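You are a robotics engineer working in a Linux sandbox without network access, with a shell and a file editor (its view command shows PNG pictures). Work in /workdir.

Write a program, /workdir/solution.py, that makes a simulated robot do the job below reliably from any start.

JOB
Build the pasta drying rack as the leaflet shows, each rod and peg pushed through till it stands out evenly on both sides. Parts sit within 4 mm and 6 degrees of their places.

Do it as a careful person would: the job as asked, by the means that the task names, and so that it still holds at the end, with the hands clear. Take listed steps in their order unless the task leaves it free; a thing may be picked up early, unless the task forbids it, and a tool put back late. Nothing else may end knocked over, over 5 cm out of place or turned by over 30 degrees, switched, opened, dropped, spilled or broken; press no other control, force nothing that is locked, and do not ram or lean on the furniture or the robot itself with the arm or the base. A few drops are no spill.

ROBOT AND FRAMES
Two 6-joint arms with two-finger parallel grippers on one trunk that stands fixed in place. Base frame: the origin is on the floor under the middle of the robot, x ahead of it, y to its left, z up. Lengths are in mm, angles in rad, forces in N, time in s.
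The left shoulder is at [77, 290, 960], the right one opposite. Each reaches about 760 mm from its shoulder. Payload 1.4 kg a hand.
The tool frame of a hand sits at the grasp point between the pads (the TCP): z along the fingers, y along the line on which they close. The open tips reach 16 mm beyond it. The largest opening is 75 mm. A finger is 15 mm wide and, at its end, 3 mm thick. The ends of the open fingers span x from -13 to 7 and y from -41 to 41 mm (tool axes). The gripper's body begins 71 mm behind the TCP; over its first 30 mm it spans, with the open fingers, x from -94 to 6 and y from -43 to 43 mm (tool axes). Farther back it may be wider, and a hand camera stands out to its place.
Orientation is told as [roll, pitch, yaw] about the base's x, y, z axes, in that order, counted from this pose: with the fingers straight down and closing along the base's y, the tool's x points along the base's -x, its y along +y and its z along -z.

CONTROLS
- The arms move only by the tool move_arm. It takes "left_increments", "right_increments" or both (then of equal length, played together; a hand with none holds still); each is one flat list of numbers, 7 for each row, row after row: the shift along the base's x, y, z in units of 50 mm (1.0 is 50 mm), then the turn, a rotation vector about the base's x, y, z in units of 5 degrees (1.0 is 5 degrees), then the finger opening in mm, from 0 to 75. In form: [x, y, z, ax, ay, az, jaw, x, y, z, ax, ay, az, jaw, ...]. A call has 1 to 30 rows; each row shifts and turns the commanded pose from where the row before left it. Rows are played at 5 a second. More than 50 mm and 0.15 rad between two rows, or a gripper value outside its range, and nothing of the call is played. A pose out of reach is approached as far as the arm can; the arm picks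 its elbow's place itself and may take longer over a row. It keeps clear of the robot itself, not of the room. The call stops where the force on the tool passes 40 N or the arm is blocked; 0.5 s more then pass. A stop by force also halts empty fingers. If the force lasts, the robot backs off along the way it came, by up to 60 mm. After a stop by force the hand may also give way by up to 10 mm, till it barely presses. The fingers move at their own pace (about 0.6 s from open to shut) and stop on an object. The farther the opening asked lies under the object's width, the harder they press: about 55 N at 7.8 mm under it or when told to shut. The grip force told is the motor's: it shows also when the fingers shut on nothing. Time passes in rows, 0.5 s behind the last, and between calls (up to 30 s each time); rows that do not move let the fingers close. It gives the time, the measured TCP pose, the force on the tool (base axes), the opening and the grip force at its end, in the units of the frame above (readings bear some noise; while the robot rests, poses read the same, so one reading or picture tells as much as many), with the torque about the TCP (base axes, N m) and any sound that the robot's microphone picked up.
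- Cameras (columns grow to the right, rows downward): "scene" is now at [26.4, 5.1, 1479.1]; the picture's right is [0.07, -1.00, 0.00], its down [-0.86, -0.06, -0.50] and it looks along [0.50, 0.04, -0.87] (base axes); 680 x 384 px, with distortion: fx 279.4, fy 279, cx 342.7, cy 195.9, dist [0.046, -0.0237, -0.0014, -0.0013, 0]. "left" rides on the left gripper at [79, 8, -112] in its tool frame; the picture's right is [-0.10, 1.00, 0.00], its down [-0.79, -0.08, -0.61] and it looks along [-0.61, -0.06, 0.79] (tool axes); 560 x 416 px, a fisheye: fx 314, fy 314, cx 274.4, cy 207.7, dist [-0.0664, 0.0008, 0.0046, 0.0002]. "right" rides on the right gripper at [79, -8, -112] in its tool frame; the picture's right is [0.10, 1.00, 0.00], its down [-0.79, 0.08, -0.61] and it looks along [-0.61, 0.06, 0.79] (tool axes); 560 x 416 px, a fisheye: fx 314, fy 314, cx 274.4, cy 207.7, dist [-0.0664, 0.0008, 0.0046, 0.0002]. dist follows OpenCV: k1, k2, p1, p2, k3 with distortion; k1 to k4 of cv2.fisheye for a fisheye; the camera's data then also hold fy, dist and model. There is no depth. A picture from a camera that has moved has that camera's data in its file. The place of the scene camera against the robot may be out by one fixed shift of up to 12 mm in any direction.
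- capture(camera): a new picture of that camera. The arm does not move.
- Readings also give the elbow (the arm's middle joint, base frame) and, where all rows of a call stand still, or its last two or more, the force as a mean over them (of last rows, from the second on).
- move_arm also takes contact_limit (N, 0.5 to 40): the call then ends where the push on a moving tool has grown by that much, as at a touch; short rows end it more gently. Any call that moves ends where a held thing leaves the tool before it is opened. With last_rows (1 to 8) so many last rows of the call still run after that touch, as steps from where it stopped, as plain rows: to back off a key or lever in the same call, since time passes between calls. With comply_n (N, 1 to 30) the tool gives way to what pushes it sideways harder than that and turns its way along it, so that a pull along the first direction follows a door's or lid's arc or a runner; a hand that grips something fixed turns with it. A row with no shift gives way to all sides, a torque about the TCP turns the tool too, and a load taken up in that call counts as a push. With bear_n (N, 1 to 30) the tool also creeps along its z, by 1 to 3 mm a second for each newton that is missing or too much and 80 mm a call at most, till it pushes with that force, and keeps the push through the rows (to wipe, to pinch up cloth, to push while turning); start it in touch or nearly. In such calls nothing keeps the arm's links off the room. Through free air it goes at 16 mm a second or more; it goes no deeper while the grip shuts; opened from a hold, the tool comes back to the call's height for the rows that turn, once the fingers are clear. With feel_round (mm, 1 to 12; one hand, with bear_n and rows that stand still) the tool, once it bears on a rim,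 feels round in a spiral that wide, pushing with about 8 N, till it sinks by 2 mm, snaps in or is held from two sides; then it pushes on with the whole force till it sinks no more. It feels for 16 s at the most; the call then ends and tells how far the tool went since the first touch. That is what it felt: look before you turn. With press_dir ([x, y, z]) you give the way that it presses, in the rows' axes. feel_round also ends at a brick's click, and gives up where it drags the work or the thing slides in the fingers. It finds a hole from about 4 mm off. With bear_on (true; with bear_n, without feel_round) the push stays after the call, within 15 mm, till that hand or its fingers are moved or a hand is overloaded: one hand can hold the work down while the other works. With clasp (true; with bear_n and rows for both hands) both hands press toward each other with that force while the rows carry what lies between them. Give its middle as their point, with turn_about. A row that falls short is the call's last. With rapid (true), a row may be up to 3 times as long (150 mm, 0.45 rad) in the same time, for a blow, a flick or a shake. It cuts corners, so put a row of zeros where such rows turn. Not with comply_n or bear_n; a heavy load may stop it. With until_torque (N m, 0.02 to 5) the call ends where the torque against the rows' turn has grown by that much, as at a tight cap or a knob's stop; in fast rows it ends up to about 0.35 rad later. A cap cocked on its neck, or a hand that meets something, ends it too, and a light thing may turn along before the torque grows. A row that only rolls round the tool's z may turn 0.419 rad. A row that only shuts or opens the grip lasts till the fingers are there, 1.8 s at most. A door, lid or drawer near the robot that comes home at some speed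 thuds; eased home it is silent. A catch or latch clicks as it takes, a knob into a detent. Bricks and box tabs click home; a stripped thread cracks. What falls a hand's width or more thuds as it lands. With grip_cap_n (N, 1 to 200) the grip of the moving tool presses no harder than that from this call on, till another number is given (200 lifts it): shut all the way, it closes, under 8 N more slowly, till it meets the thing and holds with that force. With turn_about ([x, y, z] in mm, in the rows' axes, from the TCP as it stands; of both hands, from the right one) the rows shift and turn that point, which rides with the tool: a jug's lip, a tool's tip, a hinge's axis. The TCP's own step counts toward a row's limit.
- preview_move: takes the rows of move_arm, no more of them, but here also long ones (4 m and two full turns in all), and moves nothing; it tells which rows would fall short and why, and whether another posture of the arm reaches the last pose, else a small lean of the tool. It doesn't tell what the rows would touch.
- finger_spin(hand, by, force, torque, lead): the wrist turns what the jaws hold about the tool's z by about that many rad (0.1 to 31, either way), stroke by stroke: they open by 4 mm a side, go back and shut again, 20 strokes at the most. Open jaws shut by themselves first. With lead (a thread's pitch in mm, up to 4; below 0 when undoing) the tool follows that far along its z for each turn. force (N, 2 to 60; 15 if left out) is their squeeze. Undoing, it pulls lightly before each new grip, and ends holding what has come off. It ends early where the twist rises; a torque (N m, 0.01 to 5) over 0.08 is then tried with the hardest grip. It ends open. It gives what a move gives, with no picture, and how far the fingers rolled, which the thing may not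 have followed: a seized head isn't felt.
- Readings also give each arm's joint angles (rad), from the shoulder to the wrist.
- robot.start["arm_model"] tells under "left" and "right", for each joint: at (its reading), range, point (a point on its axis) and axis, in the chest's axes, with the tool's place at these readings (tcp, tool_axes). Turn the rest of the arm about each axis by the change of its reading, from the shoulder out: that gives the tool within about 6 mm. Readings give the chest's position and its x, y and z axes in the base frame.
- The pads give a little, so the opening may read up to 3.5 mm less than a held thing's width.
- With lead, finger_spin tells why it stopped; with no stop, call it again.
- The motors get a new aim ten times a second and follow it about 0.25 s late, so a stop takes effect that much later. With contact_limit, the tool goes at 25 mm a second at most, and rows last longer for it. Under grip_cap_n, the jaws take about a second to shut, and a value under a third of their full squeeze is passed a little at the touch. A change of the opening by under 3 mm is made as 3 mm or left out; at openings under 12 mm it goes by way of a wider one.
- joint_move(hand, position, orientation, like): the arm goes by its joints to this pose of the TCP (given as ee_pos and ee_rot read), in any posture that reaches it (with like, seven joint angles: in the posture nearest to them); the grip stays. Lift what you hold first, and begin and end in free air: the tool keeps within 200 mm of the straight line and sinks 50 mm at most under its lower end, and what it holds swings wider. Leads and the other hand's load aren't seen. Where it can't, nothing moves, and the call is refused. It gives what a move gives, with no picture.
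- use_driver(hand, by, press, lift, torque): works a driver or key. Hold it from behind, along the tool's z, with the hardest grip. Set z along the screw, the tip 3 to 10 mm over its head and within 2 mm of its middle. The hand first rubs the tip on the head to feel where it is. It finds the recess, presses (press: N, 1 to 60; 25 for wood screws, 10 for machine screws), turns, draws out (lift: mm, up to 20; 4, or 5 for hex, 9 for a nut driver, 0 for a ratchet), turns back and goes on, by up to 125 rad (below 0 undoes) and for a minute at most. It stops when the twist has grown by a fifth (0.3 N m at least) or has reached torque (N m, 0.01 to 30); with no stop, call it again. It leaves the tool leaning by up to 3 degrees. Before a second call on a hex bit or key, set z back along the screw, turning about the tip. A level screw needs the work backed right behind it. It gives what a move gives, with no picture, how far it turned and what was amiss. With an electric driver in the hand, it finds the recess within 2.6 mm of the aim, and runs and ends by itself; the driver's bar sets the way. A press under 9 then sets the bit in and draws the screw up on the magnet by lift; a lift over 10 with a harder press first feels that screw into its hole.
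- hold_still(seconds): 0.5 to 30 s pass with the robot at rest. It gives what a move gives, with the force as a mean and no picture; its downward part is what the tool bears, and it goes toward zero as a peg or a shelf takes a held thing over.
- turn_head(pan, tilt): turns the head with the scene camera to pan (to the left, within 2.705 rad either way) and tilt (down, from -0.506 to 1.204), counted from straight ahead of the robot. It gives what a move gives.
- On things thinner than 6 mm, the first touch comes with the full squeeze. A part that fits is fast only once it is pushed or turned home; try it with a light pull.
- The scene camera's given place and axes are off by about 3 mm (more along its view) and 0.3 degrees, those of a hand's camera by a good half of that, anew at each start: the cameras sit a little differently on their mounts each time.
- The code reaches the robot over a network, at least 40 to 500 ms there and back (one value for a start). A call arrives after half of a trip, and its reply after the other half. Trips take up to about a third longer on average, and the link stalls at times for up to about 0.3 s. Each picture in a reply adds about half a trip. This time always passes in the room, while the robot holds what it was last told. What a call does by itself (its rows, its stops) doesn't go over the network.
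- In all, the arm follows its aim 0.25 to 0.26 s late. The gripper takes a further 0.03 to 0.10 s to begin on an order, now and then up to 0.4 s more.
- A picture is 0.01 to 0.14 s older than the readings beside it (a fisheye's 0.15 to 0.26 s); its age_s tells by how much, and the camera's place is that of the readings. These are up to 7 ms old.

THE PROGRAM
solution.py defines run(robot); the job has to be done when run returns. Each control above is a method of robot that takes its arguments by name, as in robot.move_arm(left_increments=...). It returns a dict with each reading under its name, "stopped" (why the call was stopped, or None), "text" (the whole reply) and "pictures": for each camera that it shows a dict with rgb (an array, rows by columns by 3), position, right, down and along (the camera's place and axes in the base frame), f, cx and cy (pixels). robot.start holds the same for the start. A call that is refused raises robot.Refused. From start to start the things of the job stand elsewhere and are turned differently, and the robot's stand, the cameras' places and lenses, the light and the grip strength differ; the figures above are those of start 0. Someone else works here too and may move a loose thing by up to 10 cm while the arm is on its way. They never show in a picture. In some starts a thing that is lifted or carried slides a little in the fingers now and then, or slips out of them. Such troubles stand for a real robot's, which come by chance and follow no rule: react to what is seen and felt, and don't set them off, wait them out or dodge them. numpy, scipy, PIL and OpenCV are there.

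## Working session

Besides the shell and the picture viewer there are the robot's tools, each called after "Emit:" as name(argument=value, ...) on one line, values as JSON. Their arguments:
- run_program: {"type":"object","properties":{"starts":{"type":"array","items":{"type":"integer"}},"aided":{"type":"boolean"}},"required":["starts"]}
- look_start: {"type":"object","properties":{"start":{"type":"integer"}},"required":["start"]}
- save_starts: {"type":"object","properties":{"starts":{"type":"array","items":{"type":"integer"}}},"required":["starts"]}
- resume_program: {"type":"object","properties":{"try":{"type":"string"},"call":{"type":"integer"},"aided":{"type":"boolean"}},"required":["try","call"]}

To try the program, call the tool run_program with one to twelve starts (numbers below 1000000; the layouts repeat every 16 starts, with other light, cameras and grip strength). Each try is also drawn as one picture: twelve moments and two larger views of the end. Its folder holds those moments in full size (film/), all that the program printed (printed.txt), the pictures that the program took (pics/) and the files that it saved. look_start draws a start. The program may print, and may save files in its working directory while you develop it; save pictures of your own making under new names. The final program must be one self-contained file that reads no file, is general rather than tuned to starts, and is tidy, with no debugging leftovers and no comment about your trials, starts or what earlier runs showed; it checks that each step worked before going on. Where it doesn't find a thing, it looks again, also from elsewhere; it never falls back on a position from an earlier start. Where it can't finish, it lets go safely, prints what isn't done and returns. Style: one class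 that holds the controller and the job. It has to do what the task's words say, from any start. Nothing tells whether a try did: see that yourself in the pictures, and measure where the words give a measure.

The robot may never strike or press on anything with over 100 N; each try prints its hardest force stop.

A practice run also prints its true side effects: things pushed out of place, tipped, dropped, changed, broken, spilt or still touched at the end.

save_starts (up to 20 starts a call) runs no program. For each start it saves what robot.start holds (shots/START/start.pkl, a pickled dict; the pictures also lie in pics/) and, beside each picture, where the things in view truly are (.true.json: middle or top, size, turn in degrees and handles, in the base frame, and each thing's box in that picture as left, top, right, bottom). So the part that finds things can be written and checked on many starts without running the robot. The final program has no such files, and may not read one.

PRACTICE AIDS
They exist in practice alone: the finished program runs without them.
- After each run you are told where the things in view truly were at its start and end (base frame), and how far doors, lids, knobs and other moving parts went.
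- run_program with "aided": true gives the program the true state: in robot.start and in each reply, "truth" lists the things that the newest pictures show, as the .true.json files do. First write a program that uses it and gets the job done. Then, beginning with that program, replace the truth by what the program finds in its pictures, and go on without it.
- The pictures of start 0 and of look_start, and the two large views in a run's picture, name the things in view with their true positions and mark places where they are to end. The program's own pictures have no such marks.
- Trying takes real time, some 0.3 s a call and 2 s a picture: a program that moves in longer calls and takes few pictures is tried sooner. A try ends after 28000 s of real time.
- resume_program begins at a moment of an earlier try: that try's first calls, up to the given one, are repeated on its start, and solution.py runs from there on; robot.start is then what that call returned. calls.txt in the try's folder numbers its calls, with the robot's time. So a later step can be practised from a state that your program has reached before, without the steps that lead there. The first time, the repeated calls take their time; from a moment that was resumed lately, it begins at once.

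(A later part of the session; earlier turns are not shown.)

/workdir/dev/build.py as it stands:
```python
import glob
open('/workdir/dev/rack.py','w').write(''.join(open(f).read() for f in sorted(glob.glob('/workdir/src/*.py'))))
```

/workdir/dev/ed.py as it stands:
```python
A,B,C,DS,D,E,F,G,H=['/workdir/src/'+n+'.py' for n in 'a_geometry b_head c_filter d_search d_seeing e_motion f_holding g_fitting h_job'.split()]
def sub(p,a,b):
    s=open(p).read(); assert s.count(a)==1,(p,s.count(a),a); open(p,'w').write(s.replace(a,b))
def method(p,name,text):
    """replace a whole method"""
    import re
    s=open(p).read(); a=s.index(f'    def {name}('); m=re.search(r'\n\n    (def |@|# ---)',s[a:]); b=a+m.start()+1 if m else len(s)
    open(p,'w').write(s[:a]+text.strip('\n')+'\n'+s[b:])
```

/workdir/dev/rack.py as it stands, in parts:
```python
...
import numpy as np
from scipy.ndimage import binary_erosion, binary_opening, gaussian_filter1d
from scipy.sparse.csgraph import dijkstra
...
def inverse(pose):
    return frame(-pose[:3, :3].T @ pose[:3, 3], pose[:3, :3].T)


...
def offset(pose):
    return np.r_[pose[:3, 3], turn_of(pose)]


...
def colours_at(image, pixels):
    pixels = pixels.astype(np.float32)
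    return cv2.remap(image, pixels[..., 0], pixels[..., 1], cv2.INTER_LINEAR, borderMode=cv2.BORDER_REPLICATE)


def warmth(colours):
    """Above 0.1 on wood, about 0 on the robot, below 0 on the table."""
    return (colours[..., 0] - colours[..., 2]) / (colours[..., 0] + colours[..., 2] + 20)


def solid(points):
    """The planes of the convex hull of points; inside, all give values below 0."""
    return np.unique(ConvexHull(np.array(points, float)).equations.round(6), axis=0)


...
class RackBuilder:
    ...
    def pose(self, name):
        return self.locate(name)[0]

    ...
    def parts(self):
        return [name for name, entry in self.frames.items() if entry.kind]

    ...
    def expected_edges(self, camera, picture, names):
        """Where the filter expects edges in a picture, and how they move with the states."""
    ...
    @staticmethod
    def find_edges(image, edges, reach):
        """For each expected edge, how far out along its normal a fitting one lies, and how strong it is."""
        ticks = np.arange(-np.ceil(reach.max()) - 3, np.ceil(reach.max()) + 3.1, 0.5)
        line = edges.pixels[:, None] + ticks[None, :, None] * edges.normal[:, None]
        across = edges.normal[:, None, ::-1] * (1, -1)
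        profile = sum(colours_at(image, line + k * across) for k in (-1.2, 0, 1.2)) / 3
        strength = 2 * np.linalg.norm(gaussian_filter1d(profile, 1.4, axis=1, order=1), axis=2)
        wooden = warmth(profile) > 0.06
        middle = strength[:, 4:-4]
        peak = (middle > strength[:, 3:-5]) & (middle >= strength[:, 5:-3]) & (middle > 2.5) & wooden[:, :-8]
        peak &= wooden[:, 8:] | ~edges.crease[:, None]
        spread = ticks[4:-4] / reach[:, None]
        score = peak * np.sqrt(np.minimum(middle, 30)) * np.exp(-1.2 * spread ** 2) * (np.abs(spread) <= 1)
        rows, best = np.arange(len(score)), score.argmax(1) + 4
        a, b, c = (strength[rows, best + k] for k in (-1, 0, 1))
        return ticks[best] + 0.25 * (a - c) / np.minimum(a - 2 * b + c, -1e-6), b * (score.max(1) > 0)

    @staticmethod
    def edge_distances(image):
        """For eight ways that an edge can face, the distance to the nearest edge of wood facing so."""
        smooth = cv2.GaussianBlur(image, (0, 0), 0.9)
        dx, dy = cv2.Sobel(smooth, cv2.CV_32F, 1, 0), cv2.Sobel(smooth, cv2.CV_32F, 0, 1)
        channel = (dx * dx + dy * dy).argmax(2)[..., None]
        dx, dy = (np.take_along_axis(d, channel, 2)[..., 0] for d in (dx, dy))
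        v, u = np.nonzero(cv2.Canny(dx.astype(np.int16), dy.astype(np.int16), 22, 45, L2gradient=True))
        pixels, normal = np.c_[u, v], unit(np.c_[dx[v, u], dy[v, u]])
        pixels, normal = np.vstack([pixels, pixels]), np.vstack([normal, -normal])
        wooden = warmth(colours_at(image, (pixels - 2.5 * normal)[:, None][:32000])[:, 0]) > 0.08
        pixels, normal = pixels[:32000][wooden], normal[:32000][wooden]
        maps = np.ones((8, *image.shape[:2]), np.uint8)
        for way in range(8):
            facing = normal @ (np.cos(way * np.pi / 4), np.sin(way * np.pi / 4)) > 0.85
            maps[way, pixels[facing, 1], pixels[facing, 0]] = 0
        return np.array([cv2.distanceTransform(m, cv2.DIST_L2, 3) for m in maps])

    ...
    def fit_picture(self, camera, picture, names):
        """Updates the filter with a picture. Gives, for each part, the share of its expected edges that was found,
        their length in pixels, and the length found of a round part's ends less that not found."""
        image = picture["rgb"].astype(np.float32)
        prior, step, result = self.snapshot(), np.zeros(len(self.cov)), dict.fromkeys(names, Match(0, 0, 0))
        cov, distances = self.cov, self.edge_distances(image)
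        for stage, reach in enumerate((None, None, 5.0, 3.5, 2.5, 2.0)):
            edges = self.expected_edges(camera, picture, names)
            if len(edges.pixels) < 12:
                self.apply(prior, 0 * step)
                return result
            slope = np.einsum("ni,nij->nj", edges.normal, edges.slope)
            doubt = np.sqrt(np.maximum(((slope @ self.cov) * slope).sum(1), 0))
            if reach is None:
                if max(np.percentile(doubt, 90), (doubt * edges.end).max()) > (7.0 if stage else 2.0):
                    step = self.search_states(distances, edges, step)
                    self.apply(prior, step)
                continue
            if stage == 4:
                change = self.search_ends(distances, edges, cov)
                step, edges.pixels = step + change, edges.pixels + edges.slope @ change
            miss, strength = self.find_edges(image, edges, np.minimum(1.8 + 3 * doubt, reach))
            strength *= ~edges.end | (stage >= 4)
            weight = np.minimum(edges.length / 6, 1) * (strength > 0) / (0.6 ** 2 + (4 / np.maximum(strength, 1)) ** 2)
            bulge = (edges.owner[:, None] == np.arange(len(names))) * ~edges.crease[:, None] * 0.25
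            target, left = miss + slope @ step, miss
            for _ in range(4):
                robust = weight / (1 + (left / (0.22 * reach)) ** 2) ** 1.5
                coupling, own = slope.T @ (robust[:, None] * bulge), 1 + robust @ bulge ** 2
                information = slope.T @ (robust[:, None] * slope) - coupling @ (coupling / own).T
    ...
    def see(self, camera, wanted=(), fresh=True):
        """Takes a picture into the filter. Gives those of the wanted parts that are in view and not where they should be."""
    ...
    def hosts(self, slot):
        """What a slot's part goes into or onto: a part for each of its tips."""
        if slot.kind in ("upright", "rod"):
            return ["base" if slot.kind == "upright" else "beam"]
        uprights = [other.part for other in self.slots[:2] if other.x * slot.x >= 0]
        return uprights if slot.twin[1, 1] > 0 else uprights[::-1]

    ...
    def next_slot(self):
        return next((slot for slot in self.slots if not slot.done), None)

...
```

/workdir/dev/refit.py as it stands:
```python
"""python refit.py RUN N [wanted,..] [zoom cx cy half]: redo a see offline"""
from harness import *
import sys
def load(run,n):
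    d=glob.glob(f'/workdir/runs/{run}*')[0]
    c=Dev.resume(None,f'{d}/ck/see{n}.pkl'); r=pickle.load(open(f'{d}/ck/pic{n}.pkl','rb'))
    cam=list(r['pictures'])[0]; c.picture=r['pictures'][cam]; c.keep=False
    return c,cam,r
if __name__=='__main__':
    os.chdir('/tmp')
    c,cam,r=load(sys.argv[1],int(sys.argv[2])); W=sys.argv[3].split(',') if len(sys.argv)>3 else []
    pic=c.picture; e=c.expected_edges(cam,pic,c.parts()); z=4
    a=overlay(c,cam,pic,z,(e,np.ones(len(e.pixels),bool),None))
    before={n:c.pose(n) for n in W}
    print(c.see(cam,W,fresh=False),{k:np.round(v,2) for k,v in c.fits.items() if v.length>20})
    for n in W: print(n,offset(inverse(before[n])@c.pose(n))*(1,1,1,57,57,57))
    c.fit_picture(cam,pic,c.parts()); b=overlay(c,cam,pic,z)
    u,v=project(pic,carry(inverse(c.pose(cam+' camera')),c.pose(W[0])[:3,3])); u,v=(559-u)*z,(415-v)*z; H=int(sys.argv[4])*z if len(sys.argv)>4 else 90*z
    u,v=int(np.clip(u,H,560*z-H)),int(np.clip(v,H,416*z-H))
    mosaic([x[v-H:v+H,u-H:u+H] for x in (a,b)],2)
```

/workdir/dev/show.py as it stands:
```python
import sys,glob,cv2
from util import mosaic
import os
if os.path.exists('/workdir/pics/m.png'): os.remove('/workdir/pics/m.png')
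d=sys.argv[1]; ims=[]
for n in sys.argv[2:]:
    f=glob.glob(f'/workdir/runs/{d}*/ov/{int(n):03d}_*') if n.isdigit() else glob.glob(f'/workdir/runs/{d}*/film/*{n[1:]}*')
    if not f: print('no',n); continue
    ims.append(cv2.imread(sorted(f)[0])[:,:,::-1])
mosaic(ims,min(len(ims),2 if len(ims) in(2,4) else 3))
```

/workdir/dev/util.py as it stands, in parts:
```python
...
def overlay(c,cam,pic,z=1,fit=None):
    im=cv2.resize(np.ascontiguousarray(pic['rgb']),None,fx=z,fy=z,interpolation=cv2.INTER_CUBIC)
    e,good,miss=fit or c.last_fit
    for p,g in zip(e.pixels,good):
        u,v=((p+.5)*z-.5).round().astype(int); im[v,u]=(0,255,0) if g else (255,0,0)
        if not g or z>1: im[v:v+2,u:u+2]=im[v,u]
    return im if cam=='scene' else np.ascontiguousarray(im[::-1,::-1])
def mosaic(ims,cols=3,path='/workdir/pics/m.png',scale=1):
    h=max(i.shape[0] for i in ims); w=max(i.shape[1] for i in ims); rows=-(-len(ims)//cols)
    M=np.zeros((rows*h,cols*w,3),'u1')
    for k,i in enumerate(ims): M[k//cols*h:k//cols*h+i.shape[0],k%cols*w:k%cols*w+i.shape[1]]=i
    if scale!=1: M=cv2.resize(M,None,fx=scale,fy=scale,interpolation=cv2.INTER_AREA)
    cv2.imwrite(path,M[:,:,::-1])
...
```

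```bash
cd /workdir; grep -n "DONE\|Trouble\|TEXT\|STOPPED" runs/035_start55/log.txt | cut -c1-200; awk '/DONE peg 1/{f=1} f' runs/035_start55/log.txt | head -120 | cut -c1-170
```

```text
31:[76] DONE upright 0 t=179 real=118
47:[109] DONE upright 1 t=252 real=165
70:[151] DONE beam t=335 real=225
112:[212] DONE peg 0 t=458 real=308
157:[277] DONE peg 1 t=598 real=396
172:Trouble: the rod 0 cannot be seen in the expected place.
183:Trouble: the rod 0 cannot be seen in the expected place.
193:Trouble: the rod 0 cannot be seen in the expected place.
204:Trouble: the rod 0 cannot be seen in the expected place.
208:Trouble: the rod 0 cannot be taken in the expected place.
237:Trouble: the rod 1 cannot be seen in the expected place.
272:[461] DONE rod 1 t=1134 real=795
284:Trouble: the rod 2 cannot be seen in the expected place.
318:[526] DONE rod 2 t=1296 real=916
330:Trouble: the rod 3 cannot be seen in the expected place.
341:Trouble: the rod 3 cannot be seen in the expected place.
352:Trouble: the rod 3 cannot be seen in the expected place.
362:Trouble: the rod 3 cannot be seen in the expected place.
413:Trouble: cannot see how far the rod 3 has gone in.
424:Trouble: cannot see how far the rod 3 has gone in.
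435:Trouble: cannot see how far the rod 3 has gone in.
447:Trouble: cannot see how far the rod 3 has gone in.
460:Trouble: cannot see how far the rod 3 has gone in.
[277] DONE peg 1 t=598 real=396
[277] tip rod 0 [-242.83 -183.8  -184.51] [-0.06  0.02 25.97] [0.86 1.83 0.78]
[282] see right ro1:0.69/378
[285] see right ro1:0.66/400 ro4:0.77/399
[285] grasp rod 0 25 [-0.49 -0.78 -2.44]
[286] grasp rod 0 0 [ 0.49 -0.47  0.74]
[287] closed rod 0 10.9
[293] see left bem:0.93/892 up0:0.87/593 ro0:0.48/270
[293] sight ['rod 0', 'beam'] ['rod 0'] [ 1.76  2.01 12.04]
[295] see left bem:0.95/663 up0:0.84/506 up1:0.66/178 ro0:0.55/58 pe0:0.75/93
[295] sight ['rod 0', 'beam'] [] [1.19 1.62 5.54]
[297] see left bem:0.97/698 up0:0.90/600 ro0:0.27/296
[297] sight ['rod 0', 'beam'] ['rod 0'] [1.19 1.62 5.54]
[299] see left bem:0.97/703 up0:0.87/600 ro0:0.33/240
[301] see left bem:0.97/703 up0:0.86/600 ro0:0.34/244
Trouble: the rod 0 cannot be seen in the expected place.
[301] tip rod 0 [ 0.7  -6.01 -2.07] [-0.    0.   -0.18] [0.94 1.24 5.25]
[305] see left bae:0.97/405 bem:0.98/588 up0:0.88/465 ro0:0.60/514 pe0:0.62/108
[308] tip rod 0 [-11.36 -39.54  22.61] [ 6.92 -0.07  2.62] [0.9  1.99 5.04]
[310] see right ro0:0.60/311 ro1:0.99/442 ro3:0.78/176
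[313] see left bae:0.37/254 bem:0.91/963 ro0:0.05/272 pe0:0.62/81 pe1:0.66/55
[313] sight ['rod 0', 'beam'] ['rod 0'] [1.12 2.95 8.31]
[315] see left bem:0.98/1205 up0:0.75/140 ro0:0.20/196
[315] sight ['rod 0', 'beam'] ['rod 0'] [1.12 2.95 8.31]
[317] see left bae:0.57/487 bem:0.97/1093 ro0:0.00/256 pe0:0.42/96 pe1:0.49/53
[317] sight ['rod 0', 'beam'] ['rod 0'] [1.12 2.95 8.31]
Trouble: the rod 0 cannot be seen in the expected place.
[317] tip rod 0 [  4.06 -27.36   8.28] [ 2.18 -0.02 -0.72] [1.12 2.95 8.31]
[322] tip rod 0 [ 11.01 -28.84  41.37] [10.14 -0.47 -2.2 ] [1.46 2.9  6.23]
[324] see right ro0:0.68/320 ro3:0.76/189
[327] see left bem:0.93/888 ro0:0.24/131 pe0:0.63/105
[327] sight ['rod 0', 'beam'] ['rod 0'] [1.04 2.19 8.48]
[329] see left bae:0.34/554 bem:0.96/1060 ro0:0.01/285 pe0:0.63/95 pe1:0.33/59
[329] sight ['rod 0', 'beam'] ['rod 0'] [1.04 2.19 8.48]
[332] see left bem:0.92/1050 up0:0.84/612 ro0:0.32/237
[332] sight ['rod 0', 'beam'] ['rod 0'] [1.04 2.18 8.48]
Trouble: the rod 0 cannot be seen in the expected place.
[332] tip rod 0 [ -3.19 -30.27 -12.57] [-1.67 -0.01  0.67] [1.04 2.18 8.48]
[335] see left bae:0.91/752 bem:0.93/489 ro0:0.52/262
[338] see left bem:0.99/538 up0:0.50/56 ro0:0.07/393
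[343] tip rod 0 [ -2.49 -30.32 -15.38] [ 4.77 -0.07  0.61] [0.48 1.47 7.09]
[348] see left bem:0.98/1091 up0:0.79/336 ro0:0.13/143 pe0:0.60/53 pe1:0.51/53
[348] sight ['rod 0', 'beam'] ['rod 0'] [0.88 1.81 7.98]
[350] see left bem:0.97/1184 ro0:0.26/109 pe0:0.76/53
[350] sight ['rod 0', 'beam'] ['rod 0'] [0.88 1.81 7.98]
[352] see left bae:0.37/119 bem:0.95/1180 ro0:0.04/316 pe0:0.57/92 pe1:0.53/76
[352] sight ['rod 0', 'beam'] ['rod 0'] [0.88 1.81 7.98]
Trouble: the rod 0 cannot be seen in the expected place.
[352] tip rod 0 [ -1.5  -27.12   2.55] [ 0.42 -0.    0.12] [0.88 1.81 7.98]
[354] see left ro0:0.14/487
[369] tip rod 0 [ 103.44  561.45 -293.86] [ 2.71  0.   -0.88] [ 3.54  4.86 11.69]
Trouble: the rod 0 cannot be taken in the expected place.
[370] spots rod 0 [np.float64(0.82), np.float64(0.8), np.float64(0.78), np.float64(0.74), np.float64(0.56)]
[377] hints []
[378] tip rod 1 [-204.57 -166.89 -189.14] [-0.19  0.05 25.8 ] [1.71 2.09 5.1 ]
[383] grasp rod 1 25 [ 0.7  -0.62 -0.65]
[384] grasp rod 1 0 [-0.   -0.64 -0.12]
[385] closed rod 1 10.9
[389] see right ro1:0.61/329 ro2:0.73/169
[392] see left bem:0.94/587 ro1:0.24/225
[392] sight ['rod 1', 'beam'] ['rod 1'] [ 1.13  2.97 10.41]
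[395] see left bem:0.94/662 up0:0.86/618 ro1:0.61/238
[395] sight ['rod 1', 'beam'] [] [1.07 1.35 0.64]
[397] see left bem:0.97/1219 ro1:0.44/199 pe0:0.71/79 pe1:0.62/62
[397] sight ['rod 1', 'beam'] ['rod 1'] [1.14 1.37 0.76]
[399] see left bem:0.97/1218 ro1:0.67/191 pe0:0.74/79 pe1:0.74/65
[400] see right ro0:0.98/408 ro1:0.55/332 ro2:0.79/170
[400] tip rod 1 [-4.18 -2.44 -0.51] [-0.05  0.11  0.6 ] [0.78 1.14 0.8 ]
[402] see left bem:0.99/1213 up0:0.79/331 ro1:0.73/194 pe1:0.64/65
[403] see right ro1:0.66/332 ro2:0.72/172
[403] tip rod 1 [2.6  0.19 0.37] [ 0.01 -0.03 -0.41] [0.79 1.16 0.86]
[405] see left bem:0.99/1207 ro1:0.69/196 pe0:0.77/79 pe1:0.54/67
[406] see right ro1:0.64/332
[406] tip rod 1 [1.09 0.28 1.6 ] [ 0.31 -0.2  -0.38] [0.79 1.17 0.85]
[408] see left bem:0.99/1212 up0:0.77/330 ro1:0.76/194 pe1:0.62/67
[409] tip rod 1 [-1.06  2.06 -0.67] [-0.08  0.25  0.12] [0.81 1.19 0.88]
[411] see left bem:1.00/1203 ro1:0.71/204 pe0:0.77/79 pe1:0.59/68
[412] tip rod 1 [  4.97  -8.   -60.06] [-12.09  -0.57  -0.68] [ 1.86  2.21 11.84]
[414] see left bem:0.99/1209 ro1:0.01/197 pe1:0.60/67
[416] see left bem:1.00/1209 ro1:0.02/202 pe1:0.59/67
Trouble: the rod 1 cannot be seen in the expected place.
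[416] tip rod 1 [-1.39  0.65 -1.1 ] [ 0.95 -0.   -0.09] [1.09 1.59 8.62]
[420] see left bae:0.98/835 ro1:0.95/425 ro3:0.58/133
[422] tip rod 1 [  4.55 -28.21  48.03] [10.44 -0.45 -0.75] [2.15 3.07 4.31]
[424] see right ro1:0.67/332
[427] see left bae:0.66/526 bem:0.97/927
[427] sight ['rod 1', 'beam'] [] [0.98 1.41 1.16]
[429] see left bem:0.98/1049 ro1:0.60/183 pe0:0.72/73
[429] sight ['rod 1', 'beam'] [] [0.82 1.08 0.43]
[431] sight ['rod 1', 'beam'] [] [0.78 1.06 0.42]
[434] see right ro0:1.00/405 ro1:0.65/335
[434] tip rod 1 [-1.39 -3.77  0.13] [0.21 0.21 0.02] [0.88 1.23 0.74]
[436] see left bem:0.97/871 up0:0.82/408 ro1:0.70/192
[437] see right ro1:0.66/335
[437] tip rod 1 [ 0.27  1.51 -0.26] [-0.23  0.14 -0.07] [0.88 1.23 0.76]
[439] see left bem:0.98/871 up0:0.79/408 ro1:0.68/184
[440] see right ro0:1.00/402 ro1:0.65/334
[440] tip rod 1 [ 0.18 12.62  0.37] [-0.12  0.14 -0.19] [0.94 1.15 0.84]
[444] see right ro1:0.68/335
[444] tip rod 1 [ 0.16 46.84 -0.02] [-0.15 -0.17 -0.2 ] [0.34 0.65 0.33]
[444] drive 103.03514850697238 0.0 103.16221595426903
[447] see right ro1:0.63/328
[447] tip rod 1 [-0.29 81.31 -0.19] [-0.13 -0.17  0.27] [0.34 0.37 0.32]
[447] drive 68.77481063617935 0.08894721310765731 68.68711569106667
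[450] tip rod 1 [  0.46 115.62  -0.54] [-0.25  0.03 -0.17] [0.44 0.34 0.4 ]
[450] drive 34.34355784553333 0.02756075152877599 34.383791830570004
[453] tip rod 1 [ -0.06 150.03  -1.33] [-0.45 -0.35  0.22] [0.38 0.53 0.42]
[453] drive 0.0 0.05572454105444606 -0.026524123545613065
[453] tip rod 1 [ -0.06 150.03  -1.33] [-0.45 -0.35  0.22] [0.38 0.53 0.42]
[455] tip rod 1 [ -0.07 150.03  -1.33] [-0.45 -0.    0.22] [0.38 0.53 0.42]
[456] inspect rod 1 [] [  0.97 370.59   2.25]
[457] see right ro1:0.74/362 pe0:0.69/71
[457] inspect rod 1 [] [  0.74 362.47   5.58]
[461] inspect rod 1 [] [  0.75 351.25   6.8 ]
[461] tip rod 1 [  0.06 149.39   0.74] [ 0.33 -0.   -0.18] [0.31 0.47 0.38]
[461] DONE rod 1 t=1134 real=795
[461] tip rod 2 [-134.99 -149.18 -184.54] [ 0.58 -0.14 25.74] [0.49 0.63 0.69]
[468] grasp rod 2 25 [-1.34 -2.82 -0.95]
[469] grasp rod 2 0 [-0.26 -0.51  0.17]
[470] closed rod 2 10.9
```

View /workdir/runs/035_start55/film.png

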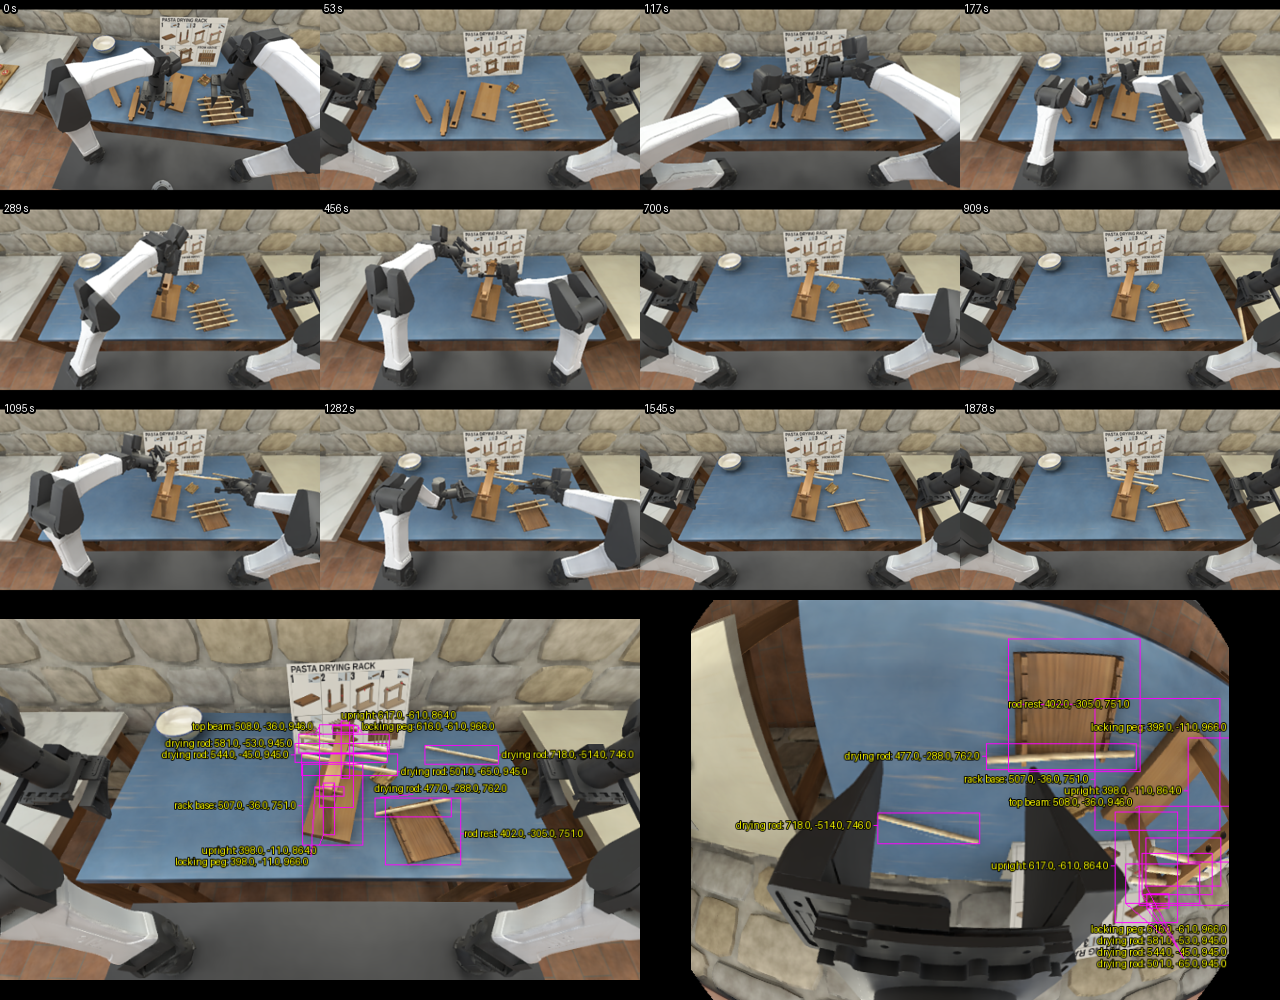

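```bash
cd /workdir/dev; python show.py 035_start55 293 297 305 310 313 411
```

```text
(no output)
```

View /workdir/pics/m.png

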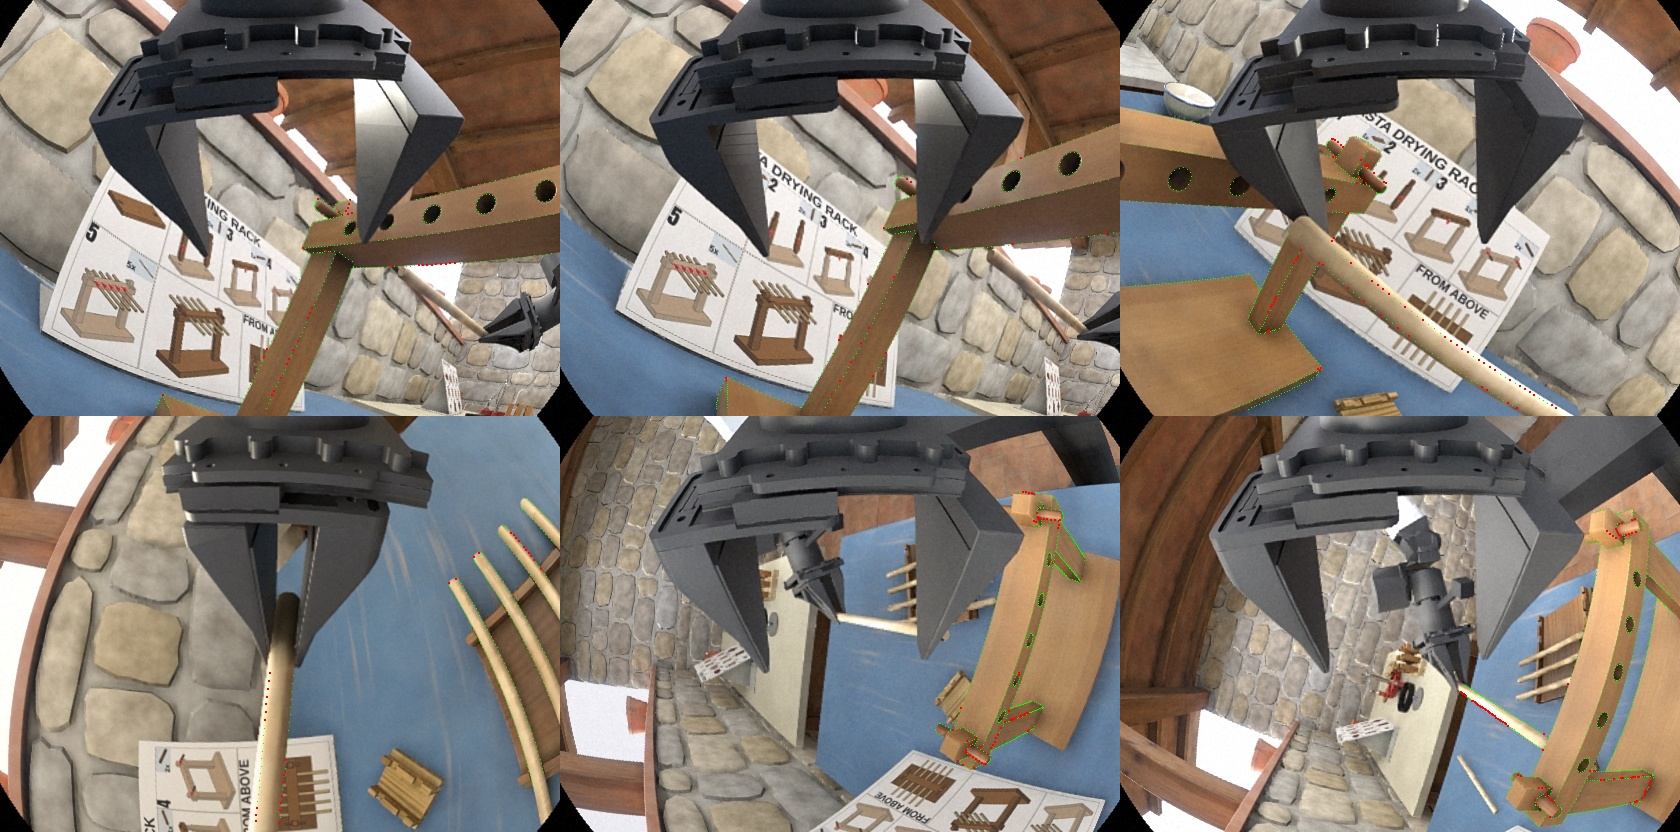

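```bash
cd /workdir/dev; cat util.py | head -70; cat > t42.py <<'E'
from refit import *
for n in sys.argv[2:]:
    c,cam,r=load(sys.argv[1],int(n)); pic=c.picture; name=c.next_slot().part
    e=c.expected_edges(cam,pic,[name]); img=pic['rgb'].astype(np.float32)
    k=len(e.pixels)*3//4
    for k in (len(e.pixels)//4,len(e.pixels)*3//4):
        t=np.arange(-14,8,2.); p=colours_at(img,(e.pixels[k]+t[:,None]*e.normal[k])[None])[0]
        print(n,cam,' '.join('%d,%d,%d'%tuple(x) for x in p))
E
python t42.py 035_start55 310 411 389 424
```

```text
from rack import *
import pickle, json, glob, time
np.set_printoptions(suppress=True, precision=2, linewidth=200)
KIND={'rack base':'base','top beam':'beam','upright':'upright','locking peg':'peg','drying rod':'rod'}
def seed_truth(c,things,s=1.0):
    n={}
    for t in things:
        k=KIND.get(t['name'])
        if not k: continue
        n[k]=n.get(k,-1)+1; name=k if k in('base','beam') else f'{k} {n[k]}'
        y=t['yaw']*DEG; sp=(s,s,.1,.03,.03,.5*s)
        if k=='upright': R=turn(EZ*y)@np.array([[0,0,1.],[1,0,0],[0,1,0]]); sp=(s,.1,s,.03,.5*s,.03)
        else:
            y=(y+np.pi/2+np.pi/2)%np.pi-np.pi/2; R=turn(EZ*y)
        if k in ROUND: sp=(s,s,.5,.1,0,.5*s)
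        c.add_frame(name,'table',frame(np.array(t['centre'])-(0,0,740),R),sp,k)
def true_things(i):
    T={}
    for cam in ['scene','left','right']:
        for t in json.load(open(f'/workdir/shots/{i}/pics/000_{cam}.true.json'))['things']: T[(t['name'],tuple(t['centre']))]=t
    return list(T.values())
def overlay(c,cam,pic,z=1,fit=None):
    im=cv2.resize(np.ascontiguousarray(pic['rgb']),None,fx=z,fy=z,interpolation=cv2.INTER_CUBIC)
    e,good,miss=fit or c.last_fit
    for p,g in zip(e.pixels,good):
        u,v=((p+.5)*z-.5).round().astype(int); im[v,u]=(0,255,0) if g else (255,0,0)
        if not g or z>1: im[v:v+2,u:u+2]=im[v,u]
    return im if cam=='scene' else np.ascontiguousarray(im[::-1,::-1])
def mosaic(ims,cols=3,path='/workdir/pics/m.png',scale=1):
    h=max(i.shape[0] for i in ims); w=max(i.shape[1] for i in ims); rows=-(-len(ims)//cols)
    M=np.zeros((rows*h,cols*w,3),'u1')
    for k,i in enumerate(ims): M[k//cols*h:k//cols*h+i.shape[0],k%cols*w:k%cols*w+i.shape[1]]=i
    if scale!=1: M=cv2.resize(M,None,fx=scale,fy=scale,interpolation=cv2.INTER_AREA)
    cv2.imwrite(path,M[:,:,::-1])
def fmt(res): return ' '.join(f"{n.replace(' ','')[:1]+n.replace(' ','')[-1]}:{s:.2f}/{l:.0f}" for n,(s,l) in res.items() if l>20)
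310 right 178,150,112 154,126,91 127,102,70 114,87,60 109,83,58 108,88,67 210,199,185 212,205,189 207,197,183 203,192,179 199,191,177
310 right 131,104,74 151,123,87 175,146,109 187,158,118 198,167,124 204,173,130 216,181,137 224,192,146 245,218,172 254,242,206 255,247,228
411 left 126,151,177 128,147,171 214,222,226 254,254,254 249,251,245 255,250,221 237,213,176 190,181,167 132,149,168 125,147,172 132,152,174
411 left 128,148,173 138,151,164 203,188,168 238,213,177 253,247,219 252,251,241 254,255,250 195,201,204 128,151,173 128,153,179 127,151,180
389 right 213,179,137 209,178,138 201,171,133 167,138,102 138,107,73 129,97,63 120,91,64 106,102,99 95,115,132 91,115,137 94,117,137
389 right 212,180,136 216,181,137 221,188,141 230,198,151 242,216,169 253,238,200 253,245,225 238,234,224 111,108,99 128,117,105 122,111,95
424 right 206,172,129 204,170,129 199,168,128 190,163,126 164,139,103 139,113,79 121,96,64 108,84,57 96,88,78 84,98,109 81,100,118
424 right 201,169,127 205,172,129 213,182,138 225,199,154 236,220,184 240,232,211 233,225,214 119,108,95 109,98,82 107,96,82 108,99,84
```

```bash
cd /workdir; sed -n 362,440p runs/035_start55/log.txt | cut -c1-150
```

```text
Trouble: the rod 3 cannot be seen in the expected place.
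[591] tip rod 3 [ -0.98 -30.93 -12.67] [-1.34 -0.01  0.53] [1.11 1.1  8.2 ]
[606] tip rod 3 [ 186.   -508.14 -235.64] [-10.59  -0.15 -60.74] [ 3.23  4.47 13.21]
[609] see right up0:0.69/225 ro3:0.89/554
[612] grasp rod 3 25 [ 1.78 -0.72 -1.31]
[613] grasp rod 3 0 [2.19 3.64 0.2 ]
[614] grasp rod 3 0 [-0.74 -1.78  1.29]
[615] closed rod 3 10.6
[619] see right bae:0.99/527 ro3:0.63/421
[622] sight ['rod 3', 'beam'] [] [0.39 0.7  0.33]
[625] see right bae:0.99/564 ro3:0.64/418
[625] tip rod 3 [ 1.05 -3.72  1.99] [0.29 0.05 0.03] [0.29 0.63 0.28]
[628] see right bae:0.98/576 ro3:0.57/419
[628] tip rod 3 [-0.85  0.98  0.62] [ 0.2   0.17 -0.06] [0.24 0.53 0.24]
[631] see right bae:0.98/595 ro1:0.74/139 ro3:0.69/419
[631] tip rod 3 [-0.49 12.    0.14] [ 0.16 -0.02 -0.01] [0.24 0.64 0.26]
[635] see right bae:0.99/631 ro1:0.76/155 ro3:0.62/418
[635] tip rod 3 [ 0.93 28.04  0.08] [ 2.51 -0.41 -0.65] [0.29 0.64 0.25]
[635] drive 103.49918146659114 0.0 121.96459091820704
[637] see left bae:0.57/373 up0:0.91/427 up1:0.92/701
[638] see right bae:0.74/588 ro1:0.70/147 ro3:0.64/421
[638] tip rod 3 [ 2.39 27.35 -0.12] [ 6.57 -0.36 -2.57] [0.35 0.95 0.41]
[638] drive 91.47344318865528 8.0 122.65025645287122
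[640] see left bem:0.88/446 up0:0.89/417 up1:0.96/684 pe1:0.70/123
[641] see right bae:0.98/581 ro3:0.63/403
[641] tip rod 3 [ 1.16 29.73 -6.12] [-6.25  0.53  1.08] [0.3  0.72 0.33]
[645] tip rod 3 [-0.14 62.47 -1.42] [-1.48  0.16  0.59] [0.25 0.47 0.32]
[645] drive 90.20370960790298 0.0 87.53036726746646
[648] see right bae:0.96/747 bem:0.91/410 up0:0.91/417 up1:0.89/406 ro1:0.68/265 ro3:0.66/377
[648] tip rod 3 [-0.3  90.05 -0.65] [-0.76 -0.34  0.61] [0.26 0.49 0.4 ]
[648] drive 58.35357817831097 -1.8713396383055636 59.951796469994065
[651] tip rod 3 [ -0.59 121.09  -2.25] [-1.38 -0.19  0.54] [0.28 0.52 0.52]
[651] drive 29.975898234997032 -0.7525868341273962 28.9086600650987
[654] see right bae:0.92/778 bem:0.94/882 up0:0.84/437 up1:0.95/497 ro1:0.76/388 pe0:0.68/101 pe1:0.70/72
[654] tip rod 3 [  0.3  148.27  -0.74] [-0.34 -0.05  0.17] [0.28 0.63 0.63]
[654] drive 0.0 -1.4996535530562283 1.7349060312565143
[657] see right bae:0.84/834 bem:0.94/895 up0:0.82/444 up1:0.94/499 pe0:0.66/102 pe1:0.76/72
[657] tip rod 3 [  0.65 149.46  -0.3 ] [-0.16 -0.06 -0.02] [0.29 0.46 0.72]
[657] drive 0.0 -0.2852193311766684 0.5383258954677501
[657] tip rod 3 [  0.65 149.46  -0.3 ] [-0.16 -0.06 -0.02] [0.29 0.46 0.72]
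[659] tip rod 3 [  0.65 149.46  -0.3 ] [-0.16 -0.   -0.02] [0.29 0.46 0.72]
[660] inspect rod 3 [] [  0.94 240.01   2.87]
[661] inspect rod 3 [] [  0.72 453.81 -19.5 ]
[664] see right bem:0.96/1166 up1:0.98/415 ro3:0.76/449 pe0:0.49/75 pe1:0.47/66
[664] inspect rod 3 [] [  0.76 449.08 -18.01]
[667] see left bem:0.96/867 up0:0.79/319 ro1:0.74/352 ro2:0.71/378 ro3:0.61/400
[667] inspect rod 3 [] [  0.61 399.95 -19.82]
[669] see right bae:0.97/437 bem:0.93/1027 up0:0.77/68 up1:0.93/433 ro2:0.96/475 ro3:0.70/493 pe1:0.63/99
[669] inspect rod 3 [] [  0.7  492.82 -24.8 ]
[671] see left bem:0.93/1012 ro1:0.54/297 ro2:0.46/323 ro3:0.46/351
[671] inspect rod 3 ['rod 3'] [  0.46 351.04   4.43]
Trouble: cannot see how far the rod 3 has gone in.
[674] tip rod 3 [  1.01 147.84   2.82] [ 1.64 -0.   -0.51] [4.7  6.59 4.91]
[675] inspect rod 3 [] [ 0.77 91.59  1.88]
[676] see right bae:0.87/469 up1:0.79/162 ro3:0.54/105
[676] inspect rod 3 ['rod 3'] [  0.54 105.24   2.29]
[679] see right bem:0.94/903 ro2:0.91/412 ro3:0.83/470 pe0:0.64/93
[679] inspect rod 3 [] [  0.83 469.77  -7.96]
[681] see left bem:0.94/923 ro1:0.41/274 ro2:0.52/367 ro3:0.51/439
[681] inspect rod 3 ['rod 3'] [  0.51 439.22 -16.03]
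[683] inspect rod 3 [] [  0.89 434.92 -14.99]
[685] inspect rod 3 [] [  0.74 455.04   5.47]
Trouble: cannot see how far the rod 3 has gone in.
[688] tip rod 3 [  1.4  150.93   3.41] [ 1.44 -0.   -0.48] [1.15 0.49 1.39]
[689] inspect rod 3 [] [ 0.73 90.92  3.8 ]
[690] see right bae:0.88/477 up1:0.76/152 ro3:0.53/94
[690] inspect rod 3 ['rod 3'] [ 0.53 93.98  1.27]
[693] inspect rod 3 [] [  0.85 384.15  -7.62]
[695] inspect rod 3 [] [  0.71 513.38  -7.36]
[697] see right bae:0.91/496 bem:0.96/993 ro3:0.52/333 pe0:0.71/56 pe1:0.41/52
[697] inspect rod 3 ['rod 3'] [  0.52 333.48 -26.45]
[699] see left bem:0.92/851 ro1:0.78/350 ro3:0.72/410 pe1:0.68/117
[699] inspect rod 3 [] [  0.72 409.64  -6.62]
Trouble: cannot see how far the rod 3 has gone in.
[701] tip rod 3 [  1.57 148.84   3.32] [ 1.4 -0.  -0.5] [3.78 4.68 3.89]
[702] inspect rod 3 [] [ 0.71 96.05 -5.41]
[703] see right bae:0.88/470 up1:0.72/167 ro3:0.62/103
[703] inspect rod 3 [] [  0.62 103.17   2.36]
[705] inspect rod 3 [] [  0.73 427.17 -21.06]
```

```bash
cd /workdir/dev; python - <<'E'
from ed import *
sub(A,'''def solid(points):''','''def wood_in(image):
    """From 0 to 1, where a picture shows wood, with the glints that border on bright wood."""
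    wood = warmth(image) > 0.065
    beside = binary_dilation(wood & (image[..., 0] > 225), iterations=4, mask=image.min(-1) > 190)
    return (wood | beside).astype(np.float32)


def solid(points):''')
sub(A,"from scipy.ndimage import binary_erosion,","from scipy.ndimage import binary_dilation, binary_erosion,")
sub(C,"def find_edges(image, edges, reach):","def find_edges(image, wood, edges, reach):")
sub(C,"        wooden = warmth(profile) > 0.06\n","        wooden = sum(colours_at(wood, line + k * across) for k in (-1.2, 0, 1.2)) > 1.4\n")
sub(C,"def edge_distances(image):","def edge_distances(image, wood):")
sub(C,"wooden = warmth(colours_at(image, (pixels - 2.5 * normal)[:, None][:32000])[:, 0]) > 0.08","wooden = colours_at(wood, (pixels - 2.5 * normal)[:32000, None])[:, 0] > 0.7")
sub(C,"        cov, distances = self.cov, self.edge_distances(image)\n","        cov, wood = self.cov, wood_in(image)\n        distances = self.edge_distances(image, wood)\n")
sub(C,"self.find_edges(image, edges,","self.find_edges(image, wood, edges,")
E
python build.py; cat > t43.py <<'E'
"""refit several sees of a run: t43.py RUN n..."""
from refit import *
os.chdir('/tmp'); ims=[]
for n in sys.argv[2:]:
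    c,cam,r=load(sys.argv[1],int(n)); c.quiet=True; slot=c.next_slot(); W=[slot.part,*c.hosts(slot)]; c.note=lambda *a:None
    b=c.pose(W[0]); t=time.time(); lost=c.see(cam,W,fresh=False); t=time.time()-t
    print(n,cam,lost,np.round(c.fits[W[0]],2),offset(inverse(b)@c.pose(W[0]))*(1,1,1,57,57,57),'%.1f s'%t)
    c.fit_picture(cam,c.picture,c.parts()); ims.append(overlay(c,cam,c.picture))
mosaic(ims[:9])
E
export OMP_NUM_THREADS=1 OPENBLAS_NUM_THREADS=1; python t43.py 035_start55 289 293 297 305 310 313 389 392 411 2>&1 | tail -12; ls ../runs/035_start55/ck | grep "see2[89]"
```

```text
Traceback (most recent call last):
  File "/workdir/dev/t43.py", line 5, in <module>
    c,cam,r=load(sys.argv[1],int(n)); c.quiet=True; slot=c.next_slot(); W=[slot.part,*c.hosts(slot)]; c.note=lambda *a:None
            ~~~~^^^^^^^^^^^^^^^^^^^^
  File "/workdir/dev/refit.py", line 6, in load
    c=Dev.resume(None,f'{d}/ck/see{n}.pkl'); r=pickle.load(open(f'{d}/ck/pic{n}.pkl','rb'))
  File "/workdir/dev/harness.py", line 46, in resume
    d,n,st=pickle.load(open(path,'rb')); c=cls.__new__(cls); c.__dict__.update(d)
                       ~~~~^^^^^^^^^^^
FileNotFoundError: [Errno 2] No such file or directory: '/workdir/runs/035_start55/ck/see289.pkl'
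see282.pkl
see285.pkl
see29.pkl
see290.pkl
see293.pkl
see295.pkl
see297.pkl
see299.pkl
```

```bash
cd /workdir/dev; export OMP_NUM_THREADS=1 OPENBLAS_NUM_THREADS=1; python t43.py 035_start55 290 293 297 305 310 313 389 392 411 2>&1 | tail -12
```

```text
290 right [] [  0.93 335.2    3.64] [-0.88  0.65  2.44  0.8   0.21 -0.13] 0.3 s
293 left ['rod 0'] [  0.35 264.24  -8.67] [-0.01 -0.02 -0.   -0.01  0.   -0.  ] 1.9 s
297 left ['rod 0'] [  0.33 289.18   3.31] [ 0.01  0.01 -0.01 -0.03 -0.   -0.  ] 1.6 s
305 left [] [  0.65 493.14   3.68] [-1.77  1.89  1.37  0.9  -0.01  0.91] 0.4 s
310 right [] [  0.6  311.12   0.  ] [ 2.06  0.56  1.51  1.88 -0.01 -0.98] 0.3 s
313 left ['rod 0'] [  0.04 273.18   2.58] [ 0.01  0.01 -0.    0.02 -0.    0.  ] 1.5 s
389 right [] [  0.95 330.28   0.  ] [-1.12 -0.76  2.07  0.51  0.26 -0.1 ] 0.3 s
392 left [] [  0.77 221.19   3.96] [-0.1   0.5   2.14  0.53 -0.03  0.01] 0.4 s
411 left [] [  0.85 203.66   0.  ] [ 0.08 -0.01 -0.09 -0.02 -0.   -0.01] 0.2 s
```

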